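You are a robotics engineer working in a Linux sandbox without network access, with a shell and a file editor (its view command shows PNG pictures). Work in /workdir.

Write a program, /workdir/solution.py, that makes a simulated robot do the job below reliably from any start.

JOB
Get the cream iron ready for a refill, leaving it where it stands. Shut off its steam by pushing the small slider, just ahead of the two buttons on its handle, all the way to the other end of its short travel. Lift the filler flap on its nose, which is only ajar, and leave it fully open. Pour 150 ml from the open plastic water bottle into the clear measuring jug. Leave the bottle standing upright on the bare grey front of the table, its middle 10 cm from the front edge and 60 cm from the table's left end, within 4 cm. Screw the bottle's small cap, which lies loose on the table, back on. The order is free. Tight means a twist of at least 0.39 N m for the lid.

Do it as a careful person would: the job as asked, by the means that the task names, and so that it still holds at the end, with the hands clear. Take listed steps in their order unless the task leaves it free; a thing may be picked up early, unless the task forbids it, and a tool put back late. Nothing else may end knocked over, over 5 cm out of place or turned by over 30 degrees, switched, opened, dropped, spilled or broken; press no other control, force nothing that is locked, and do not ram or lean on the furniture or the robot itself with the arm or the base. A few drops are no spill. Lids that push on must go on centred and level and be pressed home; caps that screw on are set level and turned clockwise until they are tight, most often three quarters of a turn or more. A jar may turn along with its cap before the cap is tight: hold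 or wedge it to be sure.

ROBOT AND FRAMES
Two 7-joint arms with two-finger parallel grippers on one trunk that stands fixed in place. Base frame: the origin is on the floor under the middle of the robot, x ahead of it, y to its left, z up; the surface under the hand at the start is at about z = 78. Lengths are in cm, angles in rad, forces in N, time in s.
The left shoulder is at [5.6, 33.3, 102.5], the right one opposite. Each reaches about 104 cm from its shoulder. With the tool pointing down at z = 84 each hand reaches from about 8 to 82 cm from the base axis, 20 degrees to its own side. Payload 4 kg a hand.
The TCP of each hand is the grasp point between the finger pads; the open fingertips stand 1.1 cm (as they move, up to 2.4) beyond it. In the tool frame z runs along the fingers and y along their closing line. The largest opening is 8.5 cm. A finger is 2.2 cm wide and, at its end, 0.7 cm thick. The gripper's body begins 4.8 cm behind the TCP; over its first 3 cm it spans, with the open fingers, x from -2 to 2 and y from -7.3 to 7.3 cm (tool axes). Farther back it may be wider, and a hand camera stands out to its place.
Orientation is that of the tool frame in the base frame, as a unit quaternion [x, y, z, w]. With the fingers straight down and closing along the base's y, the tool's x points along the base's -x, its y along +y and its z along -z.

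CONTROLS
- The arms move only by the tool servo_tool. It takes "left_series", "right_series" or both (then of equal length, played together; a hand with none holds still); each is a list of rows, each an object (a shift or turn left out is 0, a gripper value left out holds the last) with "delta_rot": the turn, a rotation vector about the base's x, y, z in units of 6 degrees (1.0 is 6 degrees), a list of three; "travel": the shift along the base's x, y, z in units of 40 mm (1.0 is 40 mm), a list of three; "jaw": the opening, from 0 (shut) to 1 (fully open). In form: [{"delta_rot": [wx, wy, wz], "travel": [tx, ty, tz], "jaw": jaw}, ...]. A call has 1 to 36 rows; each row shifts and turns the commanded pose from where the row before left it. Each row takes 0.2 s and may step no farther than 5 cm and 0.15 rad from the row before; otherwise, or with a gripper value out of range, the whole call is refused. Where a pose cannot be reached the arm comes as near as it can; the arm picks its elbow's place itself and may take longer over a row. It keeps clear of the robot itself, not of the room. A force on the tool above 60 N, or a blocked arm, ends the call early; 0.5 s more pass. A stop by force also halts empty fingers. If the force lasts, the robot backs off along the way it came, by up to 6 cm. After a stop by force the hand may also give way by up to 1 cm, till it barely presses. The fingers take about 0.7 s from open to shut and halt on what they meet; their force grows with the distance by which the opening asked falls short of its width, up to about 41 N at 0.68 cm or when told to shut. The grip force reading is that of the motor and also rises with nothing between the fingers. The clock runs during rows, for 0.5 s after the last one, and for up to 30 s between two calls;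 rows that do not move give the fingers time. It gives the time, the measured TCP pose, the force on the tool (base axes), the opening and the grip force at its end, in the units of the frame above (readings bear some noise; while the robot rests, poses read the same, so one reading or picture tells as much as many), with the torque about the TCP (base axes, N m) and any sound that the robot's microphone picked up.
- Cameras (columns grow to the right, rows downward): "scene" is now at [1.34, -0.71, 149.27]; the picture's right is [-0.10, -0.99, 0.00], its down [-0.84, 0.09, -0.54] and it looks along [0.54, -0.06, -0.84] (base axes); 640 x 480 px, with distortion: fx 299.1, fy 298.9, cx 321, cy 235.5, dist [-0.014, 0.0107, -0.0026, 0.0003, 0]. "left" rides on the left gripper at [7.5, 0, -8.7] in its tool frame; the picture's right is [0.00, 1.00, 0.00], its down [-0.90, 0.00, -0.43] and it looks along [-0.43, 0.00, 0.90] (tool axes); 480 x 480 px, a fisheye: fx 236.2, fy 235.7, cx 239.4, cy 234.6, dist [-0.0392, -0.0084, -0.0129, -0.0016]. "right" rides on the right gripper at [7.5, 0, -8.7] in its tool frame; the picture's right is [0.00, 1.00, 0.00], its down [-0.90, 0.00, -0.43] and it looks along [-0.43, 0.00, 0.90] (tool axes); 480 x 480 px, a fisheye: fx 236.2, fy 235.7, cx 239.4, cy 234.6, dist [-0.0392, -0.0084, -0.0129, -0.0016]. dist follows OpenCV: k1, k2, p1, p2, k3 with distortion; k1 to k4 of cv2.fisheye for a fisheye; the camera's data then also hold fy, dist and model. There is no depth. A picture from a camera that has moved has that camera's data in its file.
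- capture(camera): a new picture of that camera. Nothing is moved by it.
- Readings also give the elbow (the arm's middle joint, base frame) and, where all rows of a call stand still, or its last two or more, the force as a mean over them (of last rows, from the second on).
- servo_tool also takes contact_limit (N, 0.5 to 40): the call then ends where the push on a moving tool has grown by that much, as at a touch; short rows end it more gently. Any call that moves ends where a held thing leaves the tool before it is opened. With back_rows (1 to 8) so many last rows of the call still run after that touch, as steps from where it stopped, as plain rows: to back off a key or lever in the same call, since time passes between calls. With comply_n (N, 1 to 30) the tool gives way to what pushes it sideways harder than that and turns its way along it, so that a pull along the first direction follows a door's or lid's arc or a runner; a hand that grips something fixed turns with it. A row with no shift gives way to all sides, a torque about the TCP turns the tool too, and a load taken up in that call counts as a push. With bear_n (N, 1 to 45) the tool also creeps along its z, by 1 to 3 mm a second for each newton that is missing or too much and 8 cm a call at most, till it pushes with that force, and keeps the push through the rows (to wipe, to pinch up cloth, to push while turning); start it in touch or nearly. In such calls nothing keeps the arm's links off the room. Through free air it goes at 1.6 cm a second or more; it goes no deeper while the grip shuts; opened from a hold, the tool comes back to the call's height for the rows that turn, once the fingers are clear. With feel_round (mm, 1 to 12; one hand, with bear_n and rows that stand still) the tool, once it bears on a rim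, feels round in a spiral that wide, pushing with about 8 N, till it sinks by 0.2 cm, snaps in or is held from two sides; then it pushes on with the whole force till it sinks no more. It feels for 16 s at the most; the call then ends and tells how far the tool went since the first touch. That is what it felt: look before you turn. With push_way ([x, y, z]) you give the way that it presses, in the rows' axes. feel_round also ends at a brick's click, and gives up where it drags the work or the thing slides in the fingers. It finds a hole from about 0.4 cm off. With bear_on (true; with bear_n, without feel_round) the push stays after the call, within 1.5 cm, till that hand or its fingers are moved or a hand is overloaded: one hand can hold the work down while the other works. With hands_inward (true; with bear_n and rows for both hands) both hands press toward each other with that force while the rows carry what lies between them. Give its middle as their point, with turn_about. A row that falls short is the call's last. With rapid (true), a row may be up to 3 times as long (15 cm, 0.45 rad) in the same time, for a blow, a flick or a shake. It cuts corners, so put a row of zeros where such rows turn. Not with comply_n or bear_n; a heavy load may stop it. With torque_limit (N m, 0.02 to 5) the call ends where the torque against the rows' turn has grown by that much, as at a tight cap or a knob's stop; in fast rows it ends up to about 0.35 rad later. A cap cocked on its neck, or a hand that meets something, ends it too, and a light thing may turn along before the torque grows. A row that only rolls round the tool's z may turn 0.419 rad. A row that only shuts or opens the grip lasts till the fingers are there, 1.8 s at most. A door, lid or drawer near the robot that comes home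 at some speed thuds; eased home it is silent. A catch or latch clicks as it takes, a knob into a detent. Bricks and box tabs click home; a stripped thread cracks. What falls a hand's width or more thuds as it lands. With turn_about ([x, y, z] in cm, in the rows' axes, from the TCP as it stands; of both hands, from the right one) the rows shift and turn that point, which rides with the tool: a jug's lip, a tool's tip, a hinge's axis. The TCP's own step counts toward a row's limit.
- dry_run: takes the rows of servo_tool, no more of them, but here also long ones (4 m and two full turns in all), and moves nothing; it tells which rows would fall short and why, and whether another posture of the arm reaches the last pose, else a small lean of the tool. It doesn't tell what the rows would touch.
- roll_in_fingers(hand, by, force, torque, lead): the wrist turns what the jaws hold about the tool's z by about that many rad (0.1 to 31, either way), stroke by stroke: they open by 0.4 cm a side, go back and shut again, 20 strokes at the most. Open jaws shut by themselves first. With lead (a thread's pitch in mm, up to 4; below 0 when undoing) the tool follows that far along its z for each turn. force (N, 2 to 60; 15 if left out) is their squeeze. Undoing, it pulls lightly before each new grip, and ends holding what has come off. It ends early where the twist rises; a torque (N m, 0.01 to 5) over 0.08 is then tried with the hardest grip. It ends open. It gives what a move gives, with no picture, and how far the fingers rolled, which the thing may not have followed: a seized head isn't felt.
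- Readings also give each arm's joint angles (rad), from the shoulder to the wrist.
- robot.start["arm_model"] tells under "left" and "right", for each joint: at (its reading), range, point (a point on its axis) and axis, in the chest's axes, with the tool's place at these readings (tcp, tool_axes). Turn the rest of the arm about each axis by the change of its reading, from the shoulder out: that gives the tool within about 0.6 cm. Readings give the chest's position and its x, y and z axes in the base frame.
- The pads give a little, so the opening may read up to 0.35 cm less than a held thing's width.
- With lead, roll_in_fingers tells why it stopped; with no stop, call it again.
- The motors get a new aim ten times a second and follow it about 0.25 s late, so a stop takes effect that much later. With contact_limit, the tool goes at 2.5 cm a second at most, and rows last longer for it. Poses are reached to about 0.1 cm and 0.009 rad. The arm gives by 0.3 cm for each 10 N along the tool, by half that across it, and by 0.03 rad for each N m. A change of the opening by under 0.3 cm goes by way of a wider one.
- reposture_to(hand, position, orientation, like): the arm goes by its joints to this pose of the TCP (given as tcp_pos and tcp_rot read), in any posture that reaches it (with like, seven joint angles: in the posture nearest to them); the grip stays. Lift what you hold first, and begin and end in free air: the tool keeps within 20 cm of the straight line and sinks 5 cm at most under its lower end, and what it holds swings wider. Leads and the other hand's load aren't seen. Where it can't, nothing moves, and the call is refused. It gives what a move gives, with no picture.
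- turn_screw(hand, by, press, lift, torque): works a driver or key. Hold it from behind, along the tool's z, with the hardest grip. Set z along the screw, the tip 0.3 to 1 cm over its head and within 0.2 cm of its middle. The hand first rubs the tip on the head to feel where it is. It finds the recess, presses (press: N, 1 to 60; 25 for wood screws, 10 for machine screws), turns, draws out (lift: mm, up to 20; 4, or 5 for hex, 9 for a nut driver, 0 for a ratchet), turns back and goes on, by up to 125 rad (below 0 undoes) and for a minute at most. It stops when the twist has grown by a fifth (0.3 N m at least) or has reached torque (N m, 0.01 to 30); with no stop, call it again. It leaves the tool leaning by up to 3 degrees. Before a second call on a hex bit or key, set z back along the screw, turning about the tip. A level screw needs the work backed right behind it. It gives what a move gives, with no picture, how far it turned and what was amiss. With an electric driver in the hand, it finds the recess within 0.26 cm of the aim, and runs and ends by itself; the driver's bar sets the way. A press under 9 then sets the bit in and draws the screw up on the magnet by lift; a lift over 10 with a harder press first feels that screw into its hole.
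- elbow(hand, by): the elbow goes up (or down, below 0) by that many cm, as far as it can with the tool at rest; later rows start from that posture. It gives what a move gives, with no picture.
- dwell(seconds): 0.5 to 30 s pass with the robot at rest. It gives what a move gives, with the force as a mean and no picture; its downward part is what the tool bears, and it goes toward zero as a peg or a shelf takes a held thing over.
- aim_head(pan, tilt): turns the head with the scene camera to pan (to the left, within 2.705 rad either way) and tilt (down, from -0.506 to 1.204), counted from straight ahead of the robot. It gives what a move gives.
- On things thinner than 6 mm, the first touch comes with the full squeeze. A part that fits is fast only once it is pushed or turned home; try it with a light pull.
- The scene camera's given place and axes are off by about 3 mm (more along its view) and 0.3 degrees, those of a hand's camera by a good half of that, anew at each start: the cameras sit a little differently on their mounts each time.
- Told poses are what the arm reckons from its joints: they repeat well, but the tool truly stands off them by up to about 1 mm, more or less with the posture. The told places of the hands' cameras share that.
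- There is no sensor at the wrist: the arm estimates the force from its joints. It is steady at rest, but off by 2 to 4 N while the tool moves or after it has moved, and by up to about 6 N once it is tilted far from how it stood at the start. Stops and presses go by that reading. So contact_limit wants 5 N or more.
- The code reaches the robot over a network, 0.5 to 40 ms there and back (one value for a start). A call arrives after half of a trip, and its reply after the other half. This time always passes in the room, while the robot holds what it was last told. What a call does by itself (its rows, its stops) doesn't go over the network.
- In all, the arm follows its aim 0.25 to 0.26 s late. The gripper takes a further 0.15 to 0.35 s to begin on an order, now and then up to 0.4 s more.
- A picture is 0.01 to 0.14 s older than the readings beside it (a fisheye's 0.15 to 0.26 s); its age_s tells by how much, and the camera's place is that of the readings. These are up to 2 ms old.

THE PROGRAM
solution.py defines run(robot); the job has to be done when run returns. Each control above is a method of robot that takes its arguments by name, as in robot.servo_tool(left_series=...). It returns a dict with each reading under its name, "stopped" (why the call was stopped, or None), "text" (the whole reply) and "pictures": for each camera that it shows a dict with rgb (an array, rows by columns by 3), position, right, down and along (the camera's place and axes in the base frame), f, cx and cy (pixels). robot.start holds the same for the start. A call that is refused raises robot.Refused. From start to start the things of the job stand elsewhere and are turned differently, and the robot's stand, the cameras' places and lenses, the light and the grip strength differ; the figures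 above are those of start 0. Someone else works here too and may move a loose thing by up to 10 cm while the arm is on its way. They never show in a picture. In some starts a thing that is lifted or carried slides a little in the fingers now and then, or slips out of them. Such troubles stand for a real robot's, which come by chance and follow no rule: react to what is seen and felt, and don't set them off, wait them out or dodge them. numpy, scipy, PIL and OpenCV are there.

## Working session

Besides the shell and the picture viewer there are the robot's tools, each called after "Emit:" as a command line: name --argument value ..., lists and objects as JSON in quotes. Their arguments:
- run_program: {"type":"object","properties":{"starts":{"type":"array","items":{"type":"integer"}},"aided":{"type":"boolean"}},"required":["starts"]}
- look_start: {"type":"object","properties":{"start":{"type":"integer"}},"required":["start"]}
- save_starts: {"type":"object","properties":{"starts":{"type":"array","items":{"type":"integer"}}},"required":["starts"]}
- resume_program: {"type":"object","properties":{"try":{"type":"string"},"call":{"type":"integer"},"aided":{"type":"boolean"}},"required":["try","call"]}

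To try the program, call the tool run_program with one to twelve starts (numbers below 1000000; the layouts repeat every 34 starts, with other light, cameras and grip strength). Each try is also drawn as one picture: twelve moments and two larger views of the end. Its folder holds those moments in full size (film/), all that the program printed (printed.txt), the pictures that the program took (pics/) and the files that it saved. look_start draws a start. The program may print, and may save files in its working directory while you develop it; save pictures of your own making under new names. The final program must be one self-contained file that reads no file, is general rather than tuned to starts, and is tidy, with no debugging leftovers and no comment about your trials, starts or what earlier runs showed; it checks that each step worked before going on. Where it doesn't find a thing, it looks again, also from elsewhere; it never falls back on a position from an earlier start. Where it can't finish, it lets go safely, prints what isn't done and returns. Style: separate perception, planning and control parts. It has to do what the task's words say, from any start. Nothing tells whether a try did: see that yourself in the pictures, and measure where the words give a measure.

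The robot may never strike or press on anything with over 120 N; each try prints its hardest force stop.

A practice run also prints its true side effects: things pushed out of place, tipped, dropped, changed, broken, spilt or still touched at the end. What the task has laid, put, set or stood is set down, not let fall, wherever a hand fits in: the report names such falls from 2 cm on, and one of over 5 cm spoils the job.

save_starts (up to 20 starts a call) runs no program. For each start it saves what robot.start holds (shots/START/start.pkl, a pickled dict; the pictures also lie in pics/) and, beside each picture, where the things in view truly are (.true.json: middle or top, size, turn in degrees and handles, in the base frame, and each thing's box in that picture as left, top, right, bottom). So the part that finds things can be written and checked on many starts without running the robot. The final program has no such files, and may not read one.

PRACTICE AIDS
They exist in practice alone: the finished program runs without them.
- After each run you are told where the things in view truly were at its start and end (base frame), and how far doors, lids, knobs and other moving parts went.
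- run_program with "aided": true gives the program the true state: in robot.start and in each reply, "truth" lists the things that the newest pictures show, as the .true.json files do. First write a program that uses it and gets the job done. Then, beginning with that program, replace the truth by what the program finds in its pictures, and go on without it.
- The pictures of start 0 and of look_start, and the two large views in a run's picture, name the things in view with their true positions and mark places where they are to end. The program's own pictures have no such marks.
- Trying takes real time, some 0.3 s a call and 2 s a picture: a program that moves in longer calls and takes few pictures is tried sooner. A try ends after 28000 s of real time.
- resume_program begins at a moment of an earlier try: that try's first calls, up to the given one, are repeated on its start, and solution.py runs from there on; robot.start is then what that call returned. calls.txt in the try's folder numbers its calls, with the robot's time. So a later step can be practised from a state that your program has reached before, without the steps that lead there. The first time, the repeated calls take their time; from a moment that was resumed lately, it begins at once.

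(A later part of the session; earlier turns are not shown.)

```bash
cd /workdir && ls && cat mk.sh && wc -l src/*.py && cat src/f_job.py
```

```text
exp
mk.sh
pics
runs
shots
solution.py
src
src_v010
src_v012
src_v013
src_v018
src_v019
src_v020
src_v021
src_v022
start0
tmp
#!/bin/bash
# mk.sh [extra files...] : builds solution.py
cd /workdir; cat src/*.py "$@" > solution.py; python3 -m pyflakes solution.py 2>/dev/null; python3 -c "compile(open('solution.py').read(),'solution.py','exec')"; wc -l solution.py
  109 src/a_head.py
  528 src/b_perception.py
  285 src/c_plan.py
  318 src/d_routes.py
  112 src/e_control.py
  649 src/f_job.py
 2001 total


class Eyes:
    """The cameras, with the true places of those on the hands."""

    def __init__(self, control):
        self.control = control
        self.mounts = dict.fromkeys(HANDS)

    def look(self, camera):
        picture = self.control.picture(camera)
        if camera not in HANDS:
            return View(picture)
        tcp, tool = self.control.pose(camera)
        if self.mounts[camera] is None and self.control.opening(camera) > 8.4:
            self.mounts[camera] = find_mount(View(picture), tcp, tool)
        return View(picture, None if self.mounts[camera] is None else tcp + tool @ self.mounts[camera])

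    def look_all(self):
        return [self.look(camera) for camera in ("scene",) + HANDS]

    def held_bottle(self, hand, last):
        """How the bottle now sits in the hand, and the hand's view as if the bottle stood upright at the origin."""
        view, frame, grip = self.look(hand), Grip.nominal().frame, GRIP_HEIGHT * UP
        tcp, tool = self.control.pose(hand)
        view = view.carried(frame @ tool.T, tcp, grip)
        found = find_held_bottle(view.unsqueezed(), grip + frame @ last.foot, turn_between(last.frame, frame)[1])
        if found is None:
            raise StepFailed("the bottle is not seen between the fingers")
        foot, lean = found
        righting = rotation(vec(0, -lean, 0))
        return Grip((foot - grip) @ frame, righting @ frame), view.carried(righting, foot, np.zeros(3)).unsqueezed()

    def held_cap(self, hand, *others):
        """The foot of the cap in a hand that points down, as that hand's camera and the others see it."""
        views = [self.look(camera) for camera in (hand,) + others]
        foot = find_raised_cap(views, self.control.pose(hand)[0] - CAP_DROP * UP, 0.15)
        if foot is None or abs(self.control.opening(hand) - 2 * CAP_RADIUS) > 0.4:
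            raise StepFailed("the cap does not sit level between the fingers")
        return foot


class Mover:
    """Plans in the known scene and takes the arms to the plans' beginnings."""

    FAIR_COST = 90.0

    def __init__(self, control, scene):
        self.control, self.scene, self.rng = control, scene, np.random.default_rng(0)

    def body(self, hand, posture):
        centres, radii = self.control.arms[hand].spheres(posture[None])
        return balls(centres[0], radii + 0.5)

    def planner(self, hand, more=()):
        arms, other = self.control.arms, OTHER[hand]
        robot = [("robot", self.body(other, self.control.posture(other))),
                 ("robot", cylinder(arms[other].shoulder, 7, 110)), ("robot", cylinder(arms[hand].shoulder, 5.5, 92))]
        obstacles = self.scene.obstacles() + robot + list(more)
        return Planner(arms[hand], obstacles, self.scene.clutter(), self.control.posture(hand), self.rng)

    def best(self, routes, hint=None, from_here=False):
        """The best plan for any of the (hand, route) pairs, or None. The search widens while the plans are poor."""
        plans = []
        for count in (500, 1500, 1500):
            for hand, route in routes:
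                plan = self.planner(hand).search(route, self.control.pose(hand) if from_here else None, hint, count)
                plans += [plan] if plan else []
            if any(plan.cost < self.FAIR_COST for plan in plans):
                break
        return min(plans, key=lambda plan: plan.cost, default=None)

    def onward(self, hand, route, hint=None):
        """A plan from where the hand stands."""
        plan = self.best([(hand, route)], hint, from_here=True)
        if plan is None:
            raise StepFailed(f"there is no clear route on for the {hand} hand")
        return plan

    def begin(self, plan):
        for detour in (0.0, 0.4, 0.7, 1.0, 1.4):
            way = plan and self.planner(plan.hand).way_to(plan.postures[0], detour)
            if way and self.control.swing(plan.hand, way):
                return plan
        raise StepFailed("there is no clear route to the work")

    def follow(self, hand, legs, **options):
        for leg in legs:
            pos, rot = self.control.pose(hand)
            if norm(leg.pos - pos) > 0.1 or norm(turn_between(rot, leg.rot)) > 0.01:
                self.control.move(hand, leg.pos, leg.rot, **options)

    def withdraw(self, hand):
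        """Back along the fingers and up; where there is no room for that, slowly straight up."""
        plan = self.best([(hand, [withdraw_stage(self.control.opening(hand))])], from_here=True)
        if plan:
            self.follow(hand, plan.parts[0], speed=8)
        else:
            self.control.move(hand, self.control.pose(hand)[0] + 14 * UP, speed=3, contact_limit=20)

    def park(self, hand):
        """Takes an empty hand out of the clutter and to its place at the side."""
        if norm(self.control.pose(hand)[0] - PARK[hand]) > 3:
            if self.planner(hand).headroom(self.control.posture(hand)[None])[0] < 0:
                self.withdraw(hand)
            self.begin(self.best([(hand, [park_stage(hand)])]))
        if self.control.opening(hand) < 8.3:
            self.control.set_jaw(hand, 8.5)


# ======================================================================================
# The job
# ======================================================================================

class Job:
    """The steps of the job. Each checks itself, and is begun afresh from a new survey where it fails."""

    ATTEMPTS = 7

    def __init__(self, robot):
        self.control = Controller(robot)
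        self.eyes = Eyes(self.control)
        self.scene = Scene()
        self.mover = Mover(self.control, self.scene)
        self.surveyed = False
        self.bottle_hand = self.cap_hand = self.grip = None
        self.first_volume = None
        self.cap_way = []
        self.poured = self.seated = self.capped = False

    def run(self):
        steps = [("pouring the water", self.pour_water), ("standing the bottle in its place", self.place_bottle),
                 ("screwing the cap on", self.cap_bottle), ("shutting off the steam", self.shut_steam),
                 ("opening the filler flap", self.open_flap), ("leaving the bottle in its place", self.check_bottle)]
        undone = [name for name, step in steps if not self.attempt(name, step)]
        print("Not done: " + "; ".join(undone) if undone else "The job is done.")

    def attempt(self, name, step):
        for _ in range(self.ATTEMPTS):
            try:
                if not self.surveyed:
                    self.survey()
                step()
                return True
            except StepFailed as failure:
                print(f"While {name}: {failure}.")
                self.let_go()
        return False

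    def let_go(self):
        """Sets down what the hands hold and takes them away."""
        self.surveyed = False
        for action in (self.put_cap_down, self.put_bottle_down, *(partial(self.mover.park, hand) for hand in HANDS)):
            try:
                action()
            except StepFailed as failure:
                print(f"While letting go: {failure}.")

    # ------------------------------------------------------------------------------ looking

    def vantages(self):
        """Views of the table: from the resting robot, then with the head turned, then from the hands."""
        yield self.eyes.look_all()
        for pan in (0.5, -0.5):
            self.control.aim_head(pan)
            view = self.eyes.look("scene")
            self.control.aim_head(0.0)
            yield [view]
        for hand, right in (("left", 40), ("right", 85), ("left", 65)):
            views = self.look_out(hand, self.scene.frame().spot(22, right))
            if views:
                yield views

    def look_out(self, hand, target):
        """Takes an empty hand out to look past the other arm at the target, and back; gives its view, if any."""
        screen = self.mover.body(OTHER[hand], self.control.posture(OTHER[hand]))
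        heading = heading_of(target - self.control.arms[hand].shoulder)
        plan = self.mover.best([(hand, [look_stage(target, heading, screen)])])
        if plan is None:
            return []
        self.mover.begin(plan)
        view = self.eyes.look(hand)
        self.mover.park(hand)
        return [view]

    def survey(self):
        """Finds the table and the things on it afresh."""
        scene = self.scene
        self.control.aim_head(0.0)
        scene.table = scene.table or find_table(self.eyes.look_all()[:1])
        for hand in HANDS:
            self.mover.park(hand)
        scene.bottle = scene.jug = scene.handle = scene.cap = scene.iron = None
        seen = []
        for views in self.vantages():
            if not seen or scene.table is None:
                scene.table = find_table(views[:1]) or scene.table
            seen += views
            if scene.table is None:
                continue
            front = scene.table.front_area()
            if scene.bottle is None:
                scene.bottle = find_bottle(views, front)
            if scene.jug is None:
                scene.jug = find_jug(views, front)
            if scene.jug is not None and scene.handle is None:
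                scene.handle = find_handle(seen, scene.jug)
            if scene.cap is None and not self.seated:
                scene.cap = find_cap(views, front)
            scene.iron = scene.iron or find_iron(views, scene.table.back_area())
            if not self.missing("bottle", "jug", "handle", "iron") and (self.seated or scene.cap is not None):
                break
        self.surveyed = True

    def missing(self, *names):
        return [name for name in ("table",) + names if getattr(self.scene, name) is None]

    def need(self, *names):
        if self.missing(*names):
            raise StepFailed("not found: the " + ", the ".join(self.missing(*names)))

    @staticmethod
    def confirmed(name, found, expected, within):
        if found is None or norm(flat(found - expected)) > within:
            raise StepFailed(f"the {name} is not where it was")
        return found

    # ------------------------------------------------------------------------------- bottle

    def bottle_near(self, hand, expected, within):
        """The foot of the standing bottle as that hand sees it, which has to be near the expected place."""
        return self.confirmed("bottle", find_bottle([self.eyes.look(hand)], (expected, (12, 12))), expected, within)

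    def grasp_bottle(self, plan, height=GRIP_HEIGHT):
        """Closes in on the bottle, looking at it at each stop, and grips it."""
        hand, heading, scene = self.mover.begin(plan).hand, plan.choice["heading"], self.scene
        planned = scene.bottle
        self.bottle_near(hand, planned, 3.5)
        for _ in range(3):
            self.mover.follow(hand, fetch_legs(scene.bottle, heading, height)[1:2])
            last, scene.bottle = scene.bottle, self.bottle_near(hand, planned, 3.0)
            if norm(scene.bottle - last) < 0.7:
                break
        self.close_on_bottle(hand, heading, height)

    def close_on_bottle(self, hand, heading, height):
        foot = self.scene.bottle
        self.mover.follow(hand, fetch_legs(foot, heading, height)[2:], speed=8)
        self.confirmed("bottle", find_ring(self.eyes.look(hand), foot + RING_HEIGHT * UP, [1.5, 1.5, 0.3]), foot, 1.2)
        self.bottle_hand, self.grip = hand, Grip.nominal(height)
        self.control.set_jaw(hand, 0)
        if not self.holds_bottle():
            raise StepFailed("the grip missed the bottle")

    def check_grip(self):
        """Measures the grip anew and sees that it still serves; gives the view of the bottle in its own axes."""
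        self.grip, view = self.eyes.held_bottle(self.bottle_hand, self.grip)
        if self.grip.has_slid():
            raise StepFailed("the bottle has slid in the fingers")
        return view

    def bottle_stand(self):
        return self.grip.stand(*self.control.pose(self.bottle_hand))

    def holds_bottle(self):
        return abs(self.control.opening(self.bottle_hand) - 2 * BOTTLE_RADIUS) < 0.8

    def hold_upright(self, height, **options):
        """Rights the held bottle where it is, with its foot that high above the table."""
        foot, heading = self.bottle_stand()
        leg = self.grip.leg(hovering(foot, TABLE_TOP + height), heading)
        self.mover.follow(self.bottle_hand, [leg], speed=5, **options)

    def stands_of(self, legs):
        return [self.grip.stand(leg.pos, leg.rot) for leg in legs]

    def carry(self, foot, heading):
        """Takes the upright bottle there in hops, with a look after each, in case it has slid down to the table."""
        start, first = self.bottle_stand()
        hops = int(norm(foot - start) / HOP) + 1
        for share in np.arange(1, hops + 1) / hops:
            leg = self.grip.leg(start + share * (foot - start), first + share * wrap(heading - first))
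            self.mover.follow(self.bottle_hand, [leg], speed=10)
            self.check_grip()

    def take_bottle(self, *stages):
        """Grips and lifts the bottle in a way that suits the stages to come; gives the plan, or None."""
        self.need("bottle", "jug", "iron")
        route = [fetch_stage(self.scene.bottle)] + [stage(self.scene, Grip.nominal()) for stage in stages]
        plan = self.mover.best([(hand, route) for hand in HANDS])
        if plan:
            self.grasp_bottle(plan)
            self.check_grip()
            self.hold_upright(CARRY)
            self.check_grip()
        return plan

    def lower_bottle(self):
        hand = self.bottle_hand
        self.hold_upright(0.7, contact_limit=15)
        for _ in range(3):
            height = self.bottle_stand()[0][2] - TABLE_TOP
            if height < 0.3 and self.control.creep(hand, -(height + 0.5) * UP, 6) or height < -0.4:
                break
            self.control.creep(hand, -(height - 0.2) * UP, 6)
        self.release_bottle()

    def release_bottle(self):
        self.scene.bottle = hovering(self.bottle_stand()[0], TABLE_TOP)
        self.control.set_jaw(self.bottle_hand, 8.5)
        self.bottle_hand = None

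    def leave_bottle(self, hand):
        """Backs the open hand off and sees that the bottle stands."""
        pos, rot = self.control.pose(hand)
        legs = fetch_legs(self.scene.bottle, heading_of(rot[:, 2]), pos[2] - TABLE_TOP)
        self.mover.follow(hand, legs[1:2], speed=8)
        self.scene.bottle = self.bottle_near(hand, self.scene.bottle, 1.5)
        self.mover.follow(hand, legs[:1])

    def stand_bottle(self, hint=None):
        """Carries the held bottle to the goal and leaves it there."""
        hand = self.bottle_hand
        plan = self.mover.onward(hand, [stand_stage(self.scene, self.grip)], hint)
        for stand in self.stands_of(plan.parts[0][:3]):
            self.carry(*stand)
        self.lower_bottle()
        self.leave_bottle(hand)
        self.mover.park(hand)

    def put_bottle_down(self):
        """Stands a held bottle on the table where it is."""
        if self.bottle_hand is None:
            return
        try:
            if self.holds_bottle() and self.bottle_stand()[0][2] > TABLE_TOP + 0.25:
                with suppress(StepFailed):
                    self.check_grip()
                self.lower_bottle()
        finally:
            if self.bottle_hand:
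                self.release_bottle()

    def at_goal(self):
        return norm(self.scene.bottle - self.scene.goal()) < 2.9

    def move_bottle(self):
        plan = self.take_bottle(stand_stage)
        if plan is None:
            raise StepFailed("no arm can take the bottle")
        self.stand_bottle(plan.choice)

    def place_bottle(self):
        self.need("bottle")
        if not self.at_goal():
            self.move_bottle()
            if not self.at_goal():
                raise StepFailed("the bottle stands off its place")

    def check_bottle(self):
        self.survey()
        self.place_bottle()

    # -------------------------------------------------------------------------------- water

    def pour_water(self):
        if self.poured:
            return
        plan = self.take_bottle(pour_stage, stand_stage)
        if plan is None:
            self.move_bottle()
            plan = self.take_bottle(pour_stage, stand_stage)
        if plan is None:
            raise StepFailed("no arm can bring the bottle over the jug")
        volume = self.measure_water()
        self.first_volume = self.first_volume or volume
        target = self.first_volume - POUR_VOLUME
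        plan = self.approach_jug(plan.choice)
        flow = Flow(plan.choice["way"])
        for _ in range(8):
            if volume - target < POUR_SLACK:
                break
            if self.tip_bottle(plan.choice["way"], flow.plan_tilt(volume, volume - target), flow):
                volume = self.measure_water()
                flow.learn(volume)
            else:
                plan = self.approach_jug(plan.choice)
        else:
            raise StepFailed("too little water has run")
        self.poured = True
        print(f"Poured about {self.first_volume - volume:.0f} ml.")
        self.stand_bottle(plan.choice)

    def measure_water(self):
        """The volume in the held bottle, once two looks agree on it."""
        last = None
        for _ in range(6):
            self.hold_upright(CARRY)
            self.control.wait(1.0)
            level = find_level(self.check_grip(), np.zeros(3), 5.0, 17.0)
            if level is not None and last is not None and abs(level - last) < 0.11:
                return volume_below((level + last) / 2)
            last = level
        raise StepFailed("the water's level cannot be made out")

    def jug_moved(self):
        """Looks whether the jug has left its place. Where the arm hides it, the free hand goes to look."""
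        last, views = self.scene.jug, []
        for look in (self.eyes.look_all, partial(self.look_out, OTHER[self.bottle_hand], last)):
            views += look()
            found = find_jug(views, (last, (13, 13)), 0.25)
            if found is not None and norm(found - last) < 1.3:
                return False
            found = find_jug(views, (last, (13, 13)))
            if found is not None:
                self.scene.jug, self.scene.handle = found, find_handle(views, found)
                return True
        raise StepFailed("the jug is not seen")

    def approach_jug(self, hint):
        self.jug_moved()
        for _ in range(3):
            route = [pour_stage(self.scene, self.grip), stand_stage(self.scene, self.grip)]
            plan = self.mover.onward(self.bottle_hand, route, hint)
            for stand in self.stands_of(plan.parts[0][1:3]):
                self.carry(*stand)
                if self.jug_moved():
                    break
            else:
                return plan
        raise StepFailed("the jug does not stay in its place")

    def tip_bottle(self, way, tilt, flow):
        """Tilts the bottle over the jug for a while and rights it beside the jug; tells whether it could pour."""
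        hand, jug = self.bottle_hand, self.scene.jug
        foot, heading = self.bottle_stand()

        def tilted(angle):
            return tilted_leg(self.grip, jug, heading, heading + way, angle)
        try:
            self.mover.follow(hand, [tilted(READY_TILT)], speed=10)
            self.check_grip()
            if self.jug_moved():
                return False
            self.mover.follow(hand, [tilted(READY_TILT), tilted(tilt)], speed=3, turn_speed=0.15)
            self.control.wait(flow.plan_hold(self.grip.tilt(self.control.pose(hand)[1])))
            return True
        finally:
            if self.holds_bottle():
                self.mover.follow(hand, [tilted(READY_TILT)], speed=8)
                self.control.wait(1.0)
                self.mover.follow(hand, [self.grip.leg(foot, heading)], speed=10)

    # ---------------------------------------------------------------------------------- cap

    def plan_capping(self):
        """Plans for the hand that holds the bottle and for the one that turns the cap."""
        scene, found = self.scene, []
        for holder in HANDS:
            hold = self.mover.planner(holder).search([fetch_stage(scene.bottle, HOLD_HEIGHT)])
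            if hold:
                planner = self.mover.planner(OTHER[holder], [("holder", self.mover.body(holder, hold.postures[-1]))])
                first = hover_stage(scene.bottle) if self.seated else pick_stage(scene.cap, planner.arm.shoulder)
                bring = planner.search([first, screw_stage(scene.bottle)])
                found += [(hold, bring)] if bring else []
        if not found:
            raise StepFailed("the arms cannot hold the bottle and reach its neck")
        return min(found, key=lambda plans: plans[0].cost + plans[1].cost)

    def pick_cap(self, plan):
        hand, scene = self.mover.begin(plan).hand, self.scene
        rot = downward(plan.choice["heading"])
        for height, opening in ((9.0, 8.5), (CAP_DROP + 3.0, 5.0), (CAP_DROP, 5.0)):
            found = find_cap([self.eyes.look(hand)], (scene.cap, (12, 12) if height > CAP_DROP else (2, 2)), 0.33)
            scene.cap = self.confirmed("cap", found, scene.cap, 3.0 if height > CAP_DROP else 0.8)
            if abs(self.control.opening(hand) - opening) > 0.5:
                self.control.set_jaw(hand, opening)
            self.control.move(hand, scene.cap + height * UP, rot, speed=2 * height)
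        self.cap_hand, self.cap_way = hand, [Leg(scene.cap + (CAP_DROP + 1.5) * UP, rot)]
        self.control.set_jaw(hand, 0)
        self.mover.follow(hand, self.cap_way, speed=5)
        self.eyes.held_cap(hand)
        for leg in [Leg(scene.cap + 9 * UP, rot)] + plan.parts[1][:2]:
            self.mover.follow(hand, [leg])
            self.cap_way.append(leg)

    def put_cap_down(self):
        """Leaves a held cap on the neck if it sits there, or else lays it back where it was taken."""
        hand, self.cap_hand = self.cap_hand, None
        if hand is None:
            return
        try:
            if not self.seated and self.control.opening(hand) > 1.0:
                self.lay_cap_back(hand)
        finally:
            self.control.set_jaw(hand, 5.0)

    def lay_cap_back(self, hand):
        """Takes the cap back the way that it came, once the other hand is out of that."""
        self.mover.follow(hand, self.cap_way[-1:], speed=6)
        self.put_bottle_down()
        self.mover.park(OTHER[hand])
        self.mover.follow(hand, self.cap_way[::-1])
        self.control.creep(hand, -1.7 * UP, 6)

    def find_rim(self):
        """The middle of the steadied bottle's rim, seen by both hands."""
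        views = self.eyes.look(self.cap_hand), self.eyes.look(self.bottle_hand)
        ring = find_neck(*views, self.bottle_stand()[0] + RING_HEIGHT * UP)
        if ring is None:
            raise StepFailed("the bottle's neck is not seen")
        return ring + (BOTTLE_HEIGHT - RING_HEIGHT) * UP

    def seat_cap(self):
        """Sets the held cap onto the neck of the steadied bottle until it sinks, and starts it on the thread."""
        hand = self.cap_hand
        rot = downward(heading_of(self.control.pose(hand)[1][:, 0]))
        for _ in range(4):
            self.control.move(hand, self.bottle_stand()[0] + (BOTTLE_HEIGHT + CAP_DROP + 4.0) * UP, rot, speed=6)
            rim = self.find_rim()
            self.control.move(hand, rim + (CAP_DROP + 1.1) * UP, rot, speed=4)
            foot = self.eyes.held_cap(hand, self.bottle_hand)
            touch = self.control.pose(hand)[0] + rim - foot
            self.control.move(hand, touch + 0.3 * UP, rot, speed=3)
            for options in ({}, {"feel_round": 5}):
                self.control.press(hand, CAP_PRESS, **options)
                if self.control.pose(hand)[0][2] < touch[2] - 0.3:
                    self.seated, self.scene.cap = True, None
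                    self.control.press(hand, CAP_PRESS, -CAP_TURN, torque_limit=0.3)
                    return
        raise StepFailed("the cap does not go onto the neck")

    def find_seated_cap(self):
        views = [self.eyes.look(hand) for hand in HANDS]
        foot = find_raised_cap(views, self.bottle_stand()[0] + (BOTTLE_HEIGHT - 0.7) * UP, 0.22)
        if foot is None:
            raise StepFailed("the cap is not seen on the neck")
        return foot

    def regrip_cap(self, hand):
        foot = self.find_seated_cap()
        self.cap_hand = hand
        self.control.set_jaw(hand, 5.0)
        self.control.move(hand, foot + CAP_DROP * UP, speed=4)

    def tighten_cap(self):
        """Rolls the cap until it resists, then lifts the hand and sees that the cap has come down."""
        hand = self.cap_hand
        for _ in range(3):
            stopped = self.control.screw(hand, 8.0, 1.5 * TIGHT)
            if stopped:
                break
        if not stopped or "torque" not in stopped:
            raise StepFailed(f"the cap did not come tight ({stopped})")
        self.control.move(hand, self.control.pose(hand)[0] + 7 * UP, speed=8)
        if self.find_seated_cap()[2] > TABLE_TOP + BOTTLE_HEIGHT - 0.6:
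            raise StepFailed("the cap has not come down on its thread")
        self.cap_hand, self.capped = None, True

    def cap_bottle(self):
        if self.capped:
            return
        self.need("bottle", "jug", "iron", *(() if self.seated else ("cap",)))
        hold, bring = self.plan_capping()
        if self.seated:
            self.mover.begin(bring)
        else:
            self.pick_cap(bring)
        route = [fetch_stage(self.scene.bottle, HOLD_HEIGHT)]
        self.grasp_bottle(self.mover.best([(hold.hand, route)], hold.choice), HOLD_HEIGHT)
        if self.seated:
            self.regrip_cap(bring.hand)
        else:
            self.seat_cap()
        self.tighten_cap()
        self.release_bottle()
        self.leave_bottle(hold.hand)
        for hand in (hold.hand, bring.hand):
            self.mover.park(hand)

    # --------------------------------------------------------------------------------- iron

    def inspect_iron(self):
        """Finds the iron's nose closely, from above its handle; gives the hand, its pitch and its view."""
        self.need("iron")
        plan = self.mover.begin(self.mover.best([(hand, [slider_stage(self.scene.iron)]) for hand in HANDS]))
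        pitch = plan.choice["pitch"]
        for index, reach in ((0, 4.0), (1, 1.0)):
            self.mover.follow(plan.hand, [slider_legs(self.scene.iron, pitch, 0)[index]])
            view = self.look_at_nose(plan.hand, reach)
        return plan.hand, pitch, view

    def look_at_nose(self, hand, reach):
        view = self.eyes.look(hand)
        iron = find_nose([view], self.scene.iron, reach) or find_nose([view], self.scene.iron, reach, BUTTONS)
        if iron is None:
            raise StepFailed("the iron's nose is not where it was")
        self.scene.iron = iron
        return view

    def shut_steam(self):
        hand, pitch, view = self.inspect_iron()
        for push in (0.9, 1.05, 1.2, None):
            travel = slider_travel(view, self.scene.iron)
            if travel is not None and travel > SLIDER_TRAVEL - 0.1:
                break
            if push is None:
                raise StepFailed("the slider is not seen at its front end")
            _, look, over, behind, pushed = slider_legs(self.scene.iron, pitch, push)
            self.control.set_jaw(hand, 0)
            self.mover.follow(hand, [over], speed=8)
            self.mover.follow(hand, [behind], speed=3)
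            self.control.creep(hand, pushed.pos - behind.pos, 12)
            self.control.move(hand, self.control.pose(hand)[0] + self.scene.iron.way(2 * SLIDER_UP), speed=3)
            self.mover.follow(hand, [look], speed=8)
            self.control.set_jaw(hand, 8.5)
            view = self.look_at_nose(hand, 1.0)
        self.mover.follow(hand, slider_legs(self.scene.iron, pitch, 0)[:1])
        self.mover.park(hand)

    def open_flap(self):
        if not self.scene.iron or not self.scene.iron.exact:
            hand, pitch, _ = self.inspect_iron()
            self.mover.follow(hand, slider_legs(self.scene.iron, pitch, 0)[:1])
            self.mover.park(hand)
        iron = self.scene.iron
        routes = [(hand, [flap_stage(iron, side)]) for hand in HANDS for side in (1, -1)]
        plan = self.mover.begin(self.mover.best(routes))
        hand, legs = plan.hand, plan.parts[0]
        side = np.sign((legs[1].pos - iron.origin) @ iron.way(vec(0, 1, 0)))
        self.mover.follow(hand, legs[1:2])
        for last in (51, 54, 57, None):
            slope = flap_slope(self.eyes.look(hand), iron)
            if slope is not None and slope > FLAP_OPEN - deg(3):
                break
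            if slope is None or last is None:
                raise StepFailed("the flap is not seen open")
            legs = flap_legs(iron, side, plan.choice["pitch"], plan.choice["aside"], last)
            self.control.set_jaw(hand, 0)
            self.mover.follow(hand, legs[2:3], speed=8)
            self.mover.follow(hand, legs[3:-1], speed=4)
            self.mover.follow(hand, legs[-1:], speed=8)
            self.control.set_jaw(hand, 8.5)
        self.mover.follow(hand, legs[:1])
        self.mover.park(hand)


def run(robot):
    Job(robot).run()
```

```bash
cd /workdir && cat exp/drag.py && cat tmp/p.py && cat tmp/ed.py && ls runs/026_start211 | head -30
```

```text
# ---- dev only: the bottle slips down to the table at the start of a hop (gripped again at once, or only after the hop)
_G = {"on": False, "hops": 0, "n": 0, "after": 0}
_carry = Job.carry
def _carry2(self, foot, heading):
    _G["on"] = True; _G["way"] = round(float(np.degrees(wrap(heading_of(foot - self.bottle_stand()[0]) - self.bottle_stand()[1]))))
    try: return _carry(self, foot, heading)
    finally: _G["on"] = False
Job.carry = _carry2
_move = Controller.move
def _move2(self, hand, pos, rot=None, **options):
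    job = _D["job"]
    if _G["on"] and norm(flat(pos - self.pose(hand)[0])) > 1.5:
        _G["hops"] += 1
        if _G["hops"] >= 2 and (_G["after"] < 2 if job.poured else _G["n"] < 4):
            _G["hops"] = 0; _G["n"] += 1; _G["after"] += job.poured
            _log("FAULT slip", "loose" if _G["n"] % 3 == 0 else "tight", "way in tool", _G["way"], "len", norm(pos - self.pose(hand)[0]).round(1))
            self.set_jaw(hand, 6.7)
            if _G["n"] % 3: self.set_jaw(hand, 0)
            _move(self, hand, pos, rot, **options)
            self.set_jaw(hand, 0)
            return
    return _move(self, hand, pos, rot, **options)
Controller.move = _move2
_wd = Mover.withdraw
def _wd2(self, hand):
    _D["job"].eyes.look(hand); _wd(self, hand)
Mover.withdraw = _wd2
def run(robot):
    job = _D["job"] = Job(robot)
    print(job.attempt("pour", job.pour_water), job.attempt("place", job.place_bottle))
import pickle,sys,types,time,json,glob,os
from PIL import Image
m=types.ModuleType('sol'); sys.modules['sol']=m
exec(compile(''.join(open('/workdir/src/'+f).read() for f in sorted(os.listdir('/workdir/src')) if f.endswith('.py')),'all.py','exec'),m.__dict__)
globals().update({k:v for k,v in m.__dict__.items() if not k.startswith('__')})
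np.set_printoptions(precision=2,suppress=True,linewidth=170)
def raw(f): return pickle.load(open(f,'rb'))
def pose(st,h): return np.array(st[h+'_tcp_pos']),Rotation.from_quat(st[h+'_tcp_rot']).as_matrix()
_mount={}
def mount(start,h):
    if (start,h) not in _mount:
        st=raw(f'/workdir/shots/{start}/start.pkl'); _mount[start,h]=find_mount(View(st['pictures'][h]),*pose(st,h))
    return _mount[start,h]
def load(f,cal=True):
    d=raw(f); p=d['pic']; sh=None
    if p.get('model')=='fisheye' and cal:
        h=min(HANDS,key=lambda h:norm(pose(d['st'],h)[0]+pose(d['st'],h)[1]@vec(7.5,0,-8.8)-p['position']))
        e=d.get('mount',{}).get(h)
        if e is None: e=mount(int(f.split('start')[1].split('/')[0]),h)
        sh=pose(d['st'],h)[0]+pose(d['st'],h)[1]@e
    v=View(p,sh); v.st=d['st']; return v
def rect(cam,o,a,b,ra,rb,k,grid=1,lab=1,img=None):
    s=np.arange(ra[0],ra[1],1/k); t=np.arange(rb[1],rb[0],-1/k)
    uv=cam.project(o+s[None,:,None]*a+t[:,None,None]*b)
    im=np.clip(cv2.remap(cam.rgb if img is None else img,uv,None,cv2.INTER_CUBIC),0,255).astype(np.uint8); ov=im.copy()
    if grid:
        for g in np.arange(np.ceil(ra[0]/grid)*grid,ra[1],grid):
            x=int(round((g-ra[0])*k)); cv2.line(ov,(x,0),(x,len(t)),(255,0,0),1)
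        for g in np.arange(np.ceil(rb[0]/grid)*grid,rb[1],grid):
            y=int(round((rb[1]-g)*k)); cv2.line(ov,(0,y),(len(s),y),(255,0,0),1)
        im=cv2.addWeighted(im,0.75,ov,0.25,0)
        for g in np.arange(np.ceil(ra[0]/grid/lab)*grid*lab,ra[1],grid*lab): cv2.putText(im,f'{g:g}',(int((g-ra[0])*k)+1,12),0,0.4,(255,255,0),1)
        for g in np.arange(np.ceil(rb[0]/grid/lab)*grid*lab,rb[1],grid*lab): cv2.putText(im,f'{g:g}',(1,int((rb[1]-g)*k)-2),0,0.4,(255,255,0),1)
    return im
def crop(v,centre,half,k,outlines=(),pts=None,img=None):
    c=np.round(v.project(centre)).astype(int); src=np.clip(v.rgb if img is None else img,0,255).astype(np.uint8)
    if src.ndim==2: src=np.dstack([src]*3)
    M=np.array([[k,0,k*(half-c[0])],[0,k,k*(half-c[1])]],float); im=cv2.warpAffine(src,M,(int(2*half*k),)*2,flags=cv2.INTER_CUBIC)
    for o in outlines:
        for a,b in (v.project(o.reshape(-1,2,3))-c+half)*k: cv2.circle(im,tuple(np.round((a+b)/2).astype(int).tolist()),1,(255,0,0),-1)
    if pts is not None:
        for a in (v.project(pts.reshape(-1,3))-c+half)*k: cv2.circle(im,tuple(np.round(a).astype(int).tolist()),1,(0,255,0),-1)
    return im
def save(f,rows):
    R=[]
    for r in rows:
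        h=max(i.shape[0] for i in r); R.append(np.hstack([np.pad(i,((0,h-i.shape[0]),(0,0),(0,0))) for i in r]))
    w=max(i.shape[1] for i in R); Image.fromarray(np.vstack([np.pad(i,((0,0),(0,w-i.shape[1]),(0,0))) for i in R])).save(f)
def things(start): return {t['name']:t for t in json.load(open(f'/workdir/shots/{start}/pics/000_scene.true.json'))['things']}
def S_of(s):
    T=things(s); off=np.array(T['bare front of the table']['top'])-vec(37,-6,78); return vec(75.1,2.02,91.5)+off
IA=bearing(deg(25.6)); IL=np.cross(UP,IA)
def truth_of(s):
    T={}
    for c in('left','right','scene'): T.update({t['name']:t for t in json.load(open(f'/workdir/shots/{s}/pics/000_{c}.true.json'))['things']})
    off=np.array(T['bare front of the table']['top'])-vec(37,-6,78); jy=deg(T['measuring jug']['yaw']); fz=lambda n: flat(np.array(T[n]['centre']))+78*UP
    return dict(corner=vec(22,60,78)+off,bottle=fz('water bottle'),jug=fz('measuring jug')-1.5*bearing(jy),handle=jy,cap=vec(34,22,78)+off,slider=vec(75.1,2.02,91.5)+off)
def asif(v,h,tcp,tool):
    import copy; p,R=pose(v.st,h); w=copy.copy(v); w.pos=tcp+tool@((v.pos-p)@R); w.axes=tool@R.T@v.axes; return w
class R0:
    def __init__(s,st): s.start=st
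def planner(c,sc,h,q,rng,extra=[]):
    o=OTHER[h]; ce,r=c.arms[o].spheres(q[o][None])
    return Planner(c.arms[h],sc.obstacles()+extra+[('other',balls(ce[0],r+0.5)),('robot',cylinder(c.arms[o].shoulder,7,110)),('own',cylinder(c.arms[h].shoulder,5.5,92))],sc.clutter(),q[h],rng)
def setup(s,seed=0):
    c=Controller(R0(raw(f'/workdir/shots/{s}/start.pkl'))); T=truth_of(s); rng=np.random.default_rng(seed)
    sc=Scene(Table(T['corner'],0),T['bottle'],T['jug'],T['handle'],T['cap'],Iron(T['slider'],deg(25.6)))
    q={h:c.posture(h) for h in HANDS}
    for h in HANDS: q[h]=planner(c,sc,h,q,rng).search([park_stage(h)],count=150).postures[0]
    return c,sc,q,rng
def explain(P,p):
    print(round(p.cost),{k:round(float(v),1) for k,v in p.choice.items()})
    for q,l in zip(p.postures,sum(p.parts,[])):
        ce,r=P.arm.spheres(q[None],l.opening,l.load); o=[]
        for n,d in P.obstacles:
            e=0 if n in l.gone else FIRST_HAND_SPHERE if n in l.near else None
            g=(d(ce[:,:e])-r[:e])[0]
            if len(g) and g.min()<4.5: o.append(f'{n}:{g.argmin()}:{g.min():.1f}')
        print('  ',l.pos.round(0),q.round(1),'strain',P.arm.strain(q[None]).round(1),'cost',P.cost(q[None],l,0.8).round(1),*o)
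def sub(f,a,b,n=1):
    s=open(f).read(); assert s.count(a)>=1,(f,a); assert n!=1 or s.count(a)==1,(f,a,s.count(a)); open(f,'w').write(s.replace(a,b))
def between(f,a,b,new):
    s=open(f).read(); i=s.index(a); j=s.index(b,i) if b else len(s); open(f,'w').write(s[:i]+new+s[j:])
A,B,C,D,E_,F=('/workdir/src/'+n for n in ('a_head.py','b_perception.py','c_plan.py','d_routes.py','e_control.py','f_job.py'))
calls.txt
film
film.png
log.txt
p000_scene.pkl
p001_left.pkl
p002_right.pkl
p003_scene.pkl
p004_left.pkl
p005_right.pkl
p006_right.pkl
p007_right.pkl
p008_right.pkl
p009_right.pkl
p010_right.pkl
p011_right.pkl
p012_right.pkl
p013_scene.pkl
p014_left.pkl
p015_right.pkl
p016_right.pkl
p017_right.pkl
p018_right.pkl
p019_scene.pkl
p020_left.pkl
p021_right.pkl
p022_right.pkl
p023_right.pkl
p024_right.pkl
p025_right.pkl
```

```bash
cd /workdir && cat src/a_head.py && cat src/e_control.py && cat exp/dev.py
```

```text
"""Gets the iron ready for a refill: pours the water, stands and caps the bottle,
shuts the steam slider and opens the filler flap.

Lengths are in cm and angles in rad, in the robot's base frame unless noted.
The parts are: geometry helpers, perception, planning, control, and the job itself.
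"""
import copy
from contextlib import suppress
from dataclasses import dataclass, replace
from functools import partial

import cv2
import numpy as np
from scipy.spatial.transform import Rotation

deg = np.radians
UP = np.array([0.0, 0.0, 1.0])
ROUND = np.linspace(0, 2 * np.pi, 32, endpoint=False)
HANDS = ("left", "right")
OTHER = {"left": "right", "right": "left"}

# What the job asks for.
POUR_VOLUME = 150.0
GOAL_FROM_FRONT, GOAL_FROM_LEFT = 10.0, 60.0
TIGHT = 0.39

# The things' measures. Heights count from a thing's foot.
TABLE_TOP, TABLE_LENGTH, TABLE_DEPTH = 78.0, 130.0, 89.0
BOTTLE_RADIUS, BOTTLE_HEIGHT, LABEL = 3.2, 21.3, (6.1, 11.08)
BOTTLE_INSIDE = np.array([(0.3, 3.13), (13.0, 3.13), (14.0, 2.95), (16.0, 2.28),
                          (18.5, 1.2), (19.0, 1.08), (21.3, 1.08)])    # height and radius
RING_RADIUS, RING_HEIGHT, RING_WIDTH = 1.57, 19.95, 0.39    # the yellow ring on the bottle's neck
GRIP_HEIGHT, HOLD_HEIGHT = 10.5, 11.5    # where the bottle is gripped to carry it, and to steady it
MOST_SLIDE = 1.2                         # a bottle that slides farther in the fingers is gripped anew
SQUEEZE = 0.935                          # the share of its width that the gripped bottle keeps
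CAP_RADIUS, CAP_TOP_RADIUS, CAP_HEIGHT = 1.6, 1.5, 1.3
THREAD_PITCH = 2.7                       # in mm
JUG_BASE, JUG_RIM = (4.9, 0.5), (6.0, 14.5)  # radius and height


class StepFailed(Exception):
    """A step could not be done, or its check came out wrong."""


class CallRefused(StepFailed):
    """The robot would not make a move."""


# ======================================================================================
# Geometry helpers (all of them take stacks of values as well as single ones)
# ======================================================================================

def vec(*parts):
    return np.stack(np.broadcast_arrays(*parts), axis=-1).astype(float)


def norm(v):
    return np.linalg.norm(v, axis=-1)


def unit(v):
    return v / np.maximum(norm(v), 1e-9)[..., None]


def scaled(amount, v):
    return np.asarray(amount, float)[..., None] * v


def flat(v):
    return v * np.array([1.0, 1.0, 0.0])


def bearing(angle):
    return vec(np.cos(angle), np.sin(angle), 0.0)


def heading_of(v):
    return np.arctan2(v[..., 1], v[..., 0])


def wrap(angle):
    return (angle + np.pi) % (2 * np.pi) - np.pi


def rotation(rotvec):
    return Rotation.from_rotvec(np.array(rotvec, float)).as_matrix()


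def turn_between(start, end):
    return Rotation.from_matrix(end @ np.swapaxes(start, -1, -2)).as_rotvec()


def apply(rot, v):
    return (rot @ np.asarray(v, float)[..., None])[..., 0]


def tool_frame(heading, pitch, roll=0.0):
    """Fingers toward `heading`, `pitch` below level; at roll 0 the camera is on top."""
    along = scaled(np.cos(pitch), bearing(heading)) - scaled(np.sin(pitch), UP)
    top = scaled(np.sin(pitch), bearing(heading)) + scaled(np.cos(pitch), UP)
    return np.stack([top, np.cross(along, top), along], axis=-1) @ rotation(scaled(roll, UP))


def circle(centre, radius, angles):
    return np.asarray(centre)[..., None, :] + radius * bearing(angles)


def inner_radius(height):
    return np.interp(height, *BOTTLE_INSIDE.T)

# ======================================================================================
# Control: moves, grips and pictures
# ======================================================================================

class Controller:
    """The robot's calls, with its newest readings."""

    ROW_TIME, MOST_ROWS = 0.2, 36
    HEAD_TILT = 0.95

    def __init__(self, robot):
        self.robot = robot
        self.readings = dict(robot.start)
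        self.settled = True
        chest = np.array(self.readings["chest position"]), np.array(self.readings["chest axes"])
        self.arms = {hand: ArmModel(hand, robot.start["arm_model"][hand], *chest) for hand in HANDS}

    def call(self, name, **arguments):
        try:
            reply = getattr(self.robot, name)(**arguments)
        except self.robot.Refused as refusal:
            raise CallRefused(f"the robot refused a call ({refusal})") from None
        self.readings.update(reply)
        self.settled = name in ("dwell", "capture")
        return reply

    def pose(self, hand):
        return (np.array(self.readings[hand + "_tcp_pos"]),
                Rotation.from_quat(self.readings[hand + "_tcp_rot"]).as_matrix())

    def posture(self, hand):
        return np.array(self.readings[hand + "_joint angles"])

    def opening(self, hand):
        return self.readings[hand + "_grip_width"]

    def servo(self, hand, rows, **options):
        return self.call("servo_tool", **{hand + "_series": rows}, **options)["stopped"]

    def play(self, hand, poses, **options):
        """Steps through the poses, from the first one; tells why it was stopped, if it was."""
        rows = [{"travel": ((pos - last_pos) / 4).tolist(),
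                 "delta_rot": (turn_between(last_rot, rot) / deg(6)).tolist()}
                for (last_pos, last_rot), (pos, rot) in zip(poses, poses[1:])]
        for first in range(0, len(rows), self.MOST_ROWS):
            stopped = self.servo(hand, rows[first:first + self.MOST_ROWS], **options)
            if stopped:
                return stopped
        return None

    def glide(self, hand, pos, rot=None, speed=15.0, turn_speed=0.5, **options):
        """A straight move that starts and ends gently; tells why it was stopped, if it was."""
        start_pos, start_rot = self.pose(hand)
        shift = pos - start_pos
        turn = np.zeros(3) if rot is None else turn_between(start_rot, rot)
        rows = int(max(norm(shift) / speed, norm(turn) / turn_speed) * np.pi / 2 / self.ROW_TIME) + 2
        shares = 0.5 - 0.5 * np.cos(np.linspace(0, np.pi, rows + 1))
        return self.play(hand, [(start_pos + s * shift, rotation(s * turn) @ start_rot) for s in shares], **options)

    def move(self, hand, pos, rot=None, **options):
        """A glide that has to arrive."""
        stopped = self.glide(hand, pos, rot, **options)
        now_pos, now_rot = self.pose(hand)
        if stopped or norm(now_pos - pos) > 1.0 or (rot is not None and norm(turn_between(now_rot, rot)) > 0.06):
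            raise StepFailed(f"the {hand} hand did not arrive ({stopped or 'out of reach'})")

    def creep(self, hand, shift, limit, speed=1.0):
        """Goes slowly until the hand meets something; tells whether it did."""
        pos, rot = self.pose(hand)
        rows = int(norm(shift) / speed / self.ROW_TIME) + 1
        poses = [(pos + share * shift, rot) for share in np.linspace(0, 1, rows + 1)]
        return self.play(hand, poses, contact_limit=limit) is not None

    def press(self, hand, force, turn=0.0, **options):
        """Bears down along the fingers for two seconds, while the hand turns about the upright."""
        self.servo(hand, [{"delta_rot": [0.0, 0.0, turn / deg(6) / 10]}] * 10, bear_n=force, **options)

    def screw(self, hand, turn, torque):
        """Rolls the cap between the fingers along its thread; tells why it was stopped, if it was."""
        return self.call("roll_in_fingers", hand=hand, by=turn, force=20, torque=torque, lead=THREAD_PITCH)["stopped"]

    def swing(self, hand, postures):
        """Goes by the joints through the postures, in short pieces that keep to that way; tells whether it could."""
        for goal in postures:
            start = self.posture(hand)
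            count = int(np.abs((goal - start) * [1, 1, 1, 1, 0.6, 0.6, 0.3]).max() / 0.8) + 1
            for share in np.arange(1, count + 1) / count:
                posture = start + share * (goal - start)
                pos, rot = self.arms[hand].forward(posture[None])[:2]
                try:
                    stopped = self.call("reposture_to", hand=hand, position=pos[0].tolist(), like=posture.tolist(),
                                        orientation=Rotation.from_matrix(rot[0]).as_quat().tolist())["stopped"]
                except CallRefused:
                    return False
                if stopped:
                    raise StepFailed(f"the {hand} arm was stopped ({stopped})")
        return True

    def set_jaw(self, hand, opening):
        self.servo(hand, [{"jaw": float(np.clip(opening / 8.5, 0, 1))}])

    def aim_head(self, pan):
        self.call("aim_head", pan=pan, tilt=self.HEAD_TILT)

    def wait(self, seconds):
        self.call("dwell", seconds=seconds)

    def picture(self, camera):
        if not self.settled:
            self.wait(0.5)
        return self.call("capture", camera=camera)["pictures"][camera]


# ---- dev only
import pickle as _pk, sys as _sys, time as _tm
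np.set_printoptions(precision=2, suppress=True, linewidth=200)
_D = {"n": 0, "job": None, "t0": _tm.time(), "f": None, "truth": {}}
def _log(*a):
    c = _D["job"].control if _D["job"] else None
    with open("log.txt", "a") as f:
        print(f"[{c.readings['clock'] if c else 0:6.1f} {_tm.time() - _D['t0']:5.0f}]", *a, file=f)
def _fmt(v):
    if isinstance(v, (float, np.floating)): return f"{v:.3f}"
    if isinstance(v, Iron): return f"Iron({v.origin},{np.degrees(v.heading):.1f})"
    return str(v)
_accepted = accepted
def accepted(found, score, least):
    f = _sys._getframe(1); name = f.f_code.co_name
    if name == "search_table": name = f.f_back.f_code.co_name
    _log("  ", name, _fmt(found), f"score {score:.2f}/{least}", "" if score >= least else "REJECTED")
    return _accepted(found, score, least)
_look = Eyes.look
def _look2(self, camera):
    view = _look(self, camera); r = self.control.readings
    f = _sys._getframe(1); chain = []
    while f and len(chain) < 4: chain.append(f.f_code.co_name); f = f.f_back
    name = f"p{_D['n']:03d}_{camera}"; _D["n"] += 1
    _pk.dump({"pic": r["pictures"][camera], "st": {k: v for k, v in r.items() if k not in ("pictures", "arm_model")}, "mount": dict(self.mounts), "chain": chain}, open(name + ".pkl", "wb"))
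    T = {t["name"]: t for t in r.get("truth") or []}; out = []
    for k, short in (("water bottle", "B"), ("measuring jug", "J"), ("lid", "C")):
        if k in T:
            v = (T[k]["centre"], T[k]["tilt"], T[k]["yaw"] if short == "J" else "")
            if _D["truth"].get(k) != v: out.append(f"{short}{v}")
            _D["truth"][k] = v
    for k in ("iron's steam slider", "iron's filler flap"):
        if k in T and _D["truth"].get(k) != T[k].get("now"): out.append(f"{k[7:]}={T[k].get('now')}"); _D["truth"][k] = T[k].get("now")
    _log(name, "<".join(c for c in chain if c not in ("<listcomp>", "look_all", "attempt", "run")), *out)
    return view
Eyes.look = _look2
_held = Eyes.held_bottle
def _held2(self, hand, last):
    g, v = _held(self, hand, last); n = Grip.nominal()
    _log("   grip foot", n.frame @ g.foot, "lean", np.degrees(np.arcsin((n.frame @ g.axis())[:2])).round(1))
    return g, v
Eyes.held_bottle = _held2
_call = Controller.call
def _call2(self, name, **kw):
    r = _call(self, name, **kw)
    if name not in ("capture", "dwell", "aim_head"):
        h = kw.get("hand") or ("left" if "left_series" in kw else "right"); R = self.readings
        extra = [l for l in r["text"].split("\n") if not l.startswith(("left", "right", "chest", "head", "clock", "stopped", "truth"))]
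        _log(name[:6], h[0], len(kw.get(h + "_series", [])), np.array(R[h + "_tcp_pos"]), "w", R[h + "_grip_width"], "F", np.array(R[h + "_ft_force"]), "q", np.array(R[h + "_joint angles"]).round(1), r["stopped"] or "", *[e[:150] for e in extra if e])
    return r
Controller.call = _call2
_search = Planner.search
def _search2(self, route, pose=None, hint=None, count=500):
    t = _tm.process_time(); p = _search(self, route, pose, hint, count)
    _log("PLAN", self.arm.hand, [b.__qualname__.split(".")[0] for _, b in route], count, f"{_tm.process_time() - t:.1f}s", p and (round(p.cost), {k: round(float(v), 2) for k, v in p.choice.items()}))
    if p and len(p.postures) > 1:
        for q, l in zip(p.postures, sum(p.parts, [])): _log("       leg", l.pos.round(1), q.round(1))
    return p
Planner.search = _search2
_tip = Job.tip_bottle
def _tip2(self, way, tilt, *a):
    _log("TIP", np.degrees(tilt).round(2), "keeps", volume_kept(tilt).round(1), "way", round(way, 2), "amount", round(a[0].amount, 1), "bias", round(a[0].bias, 1)); return _tip(self, way, tilt, *a)
Job.tip_bottle = _tip2
_ph = Flow.plan_hold
def _ph2(self, tilt):
    h = _ph(self, tilt); _log("HOLD", np.degrees(tilt).round(2), "keeps", volume_kept(tilt).round(1), "hold", round(h, 2)); return h
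Flow.plan_hold = _ph2
_wait = Controller.wait
def _wait2(self, seconds):
    _wait(self, seconds); j = _D["job"]
    if j.bottle_hand and j.grip.tilt(self.pose(j.bottle_hand)[1]) > deg(75):
        t = j.grip.tilt(self.pose(j.bottle_hand)[1]); _log("AFTER", np.degrees(t).round(2), "keeps", volume_kept(t).round(1))
Controller.wait = _wait2
_mw = Job.measure_water
def _mw2(self, *a):
    v = _mw(self, *a); _log("VOLUME", round(v, 1)); return v
Job.measure_water = _mw2
_print = print
def print(*a, **k):
    if "file" not in k: _log("PRINT", *a)
    _print(*a, **k)
def run(robot):
    job = _D["job"] = Job(robot)
    job.run()
    _log("END")
    if robot.start.get("truth"):
        try: _peek_jug(job)
        except StepFailed as e: _log("peek failed", e)
def _peek_jug(job):
    jug = job.scene.jug
    def build(_, heading, roll, far):
        rot = tool_frame(heading, deg(12), np.sign(roll) * deg(113))
        low = jug + 6.3 * UP - scaled(far, bearing(heading)) - 4.0 * flat(rot[..., 0])
        off = np.abs(np.cos(heading - (job.scene.handle or 0)))
        return [Leg(hovering(low), rot, (), 0.0), Leg(low, rot, ("table", "cloth"), 0.0)], 10 * off
    plan = job.mover.begin(job.mover.best([(h, [({"heading": (-np.pi, np.pi), "roll": (-1, 1), "far": (9, 14)}, build)]) for h in HANDS]))
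    job.control.set_jaw(plan.hand, 0)
    job.mover.follow(plan.hand, plan.parts[0][1:])
    job.eyes.look(plan.hand)
    job.mover.follow(plan.hand, plan.parts[0][:1])
```

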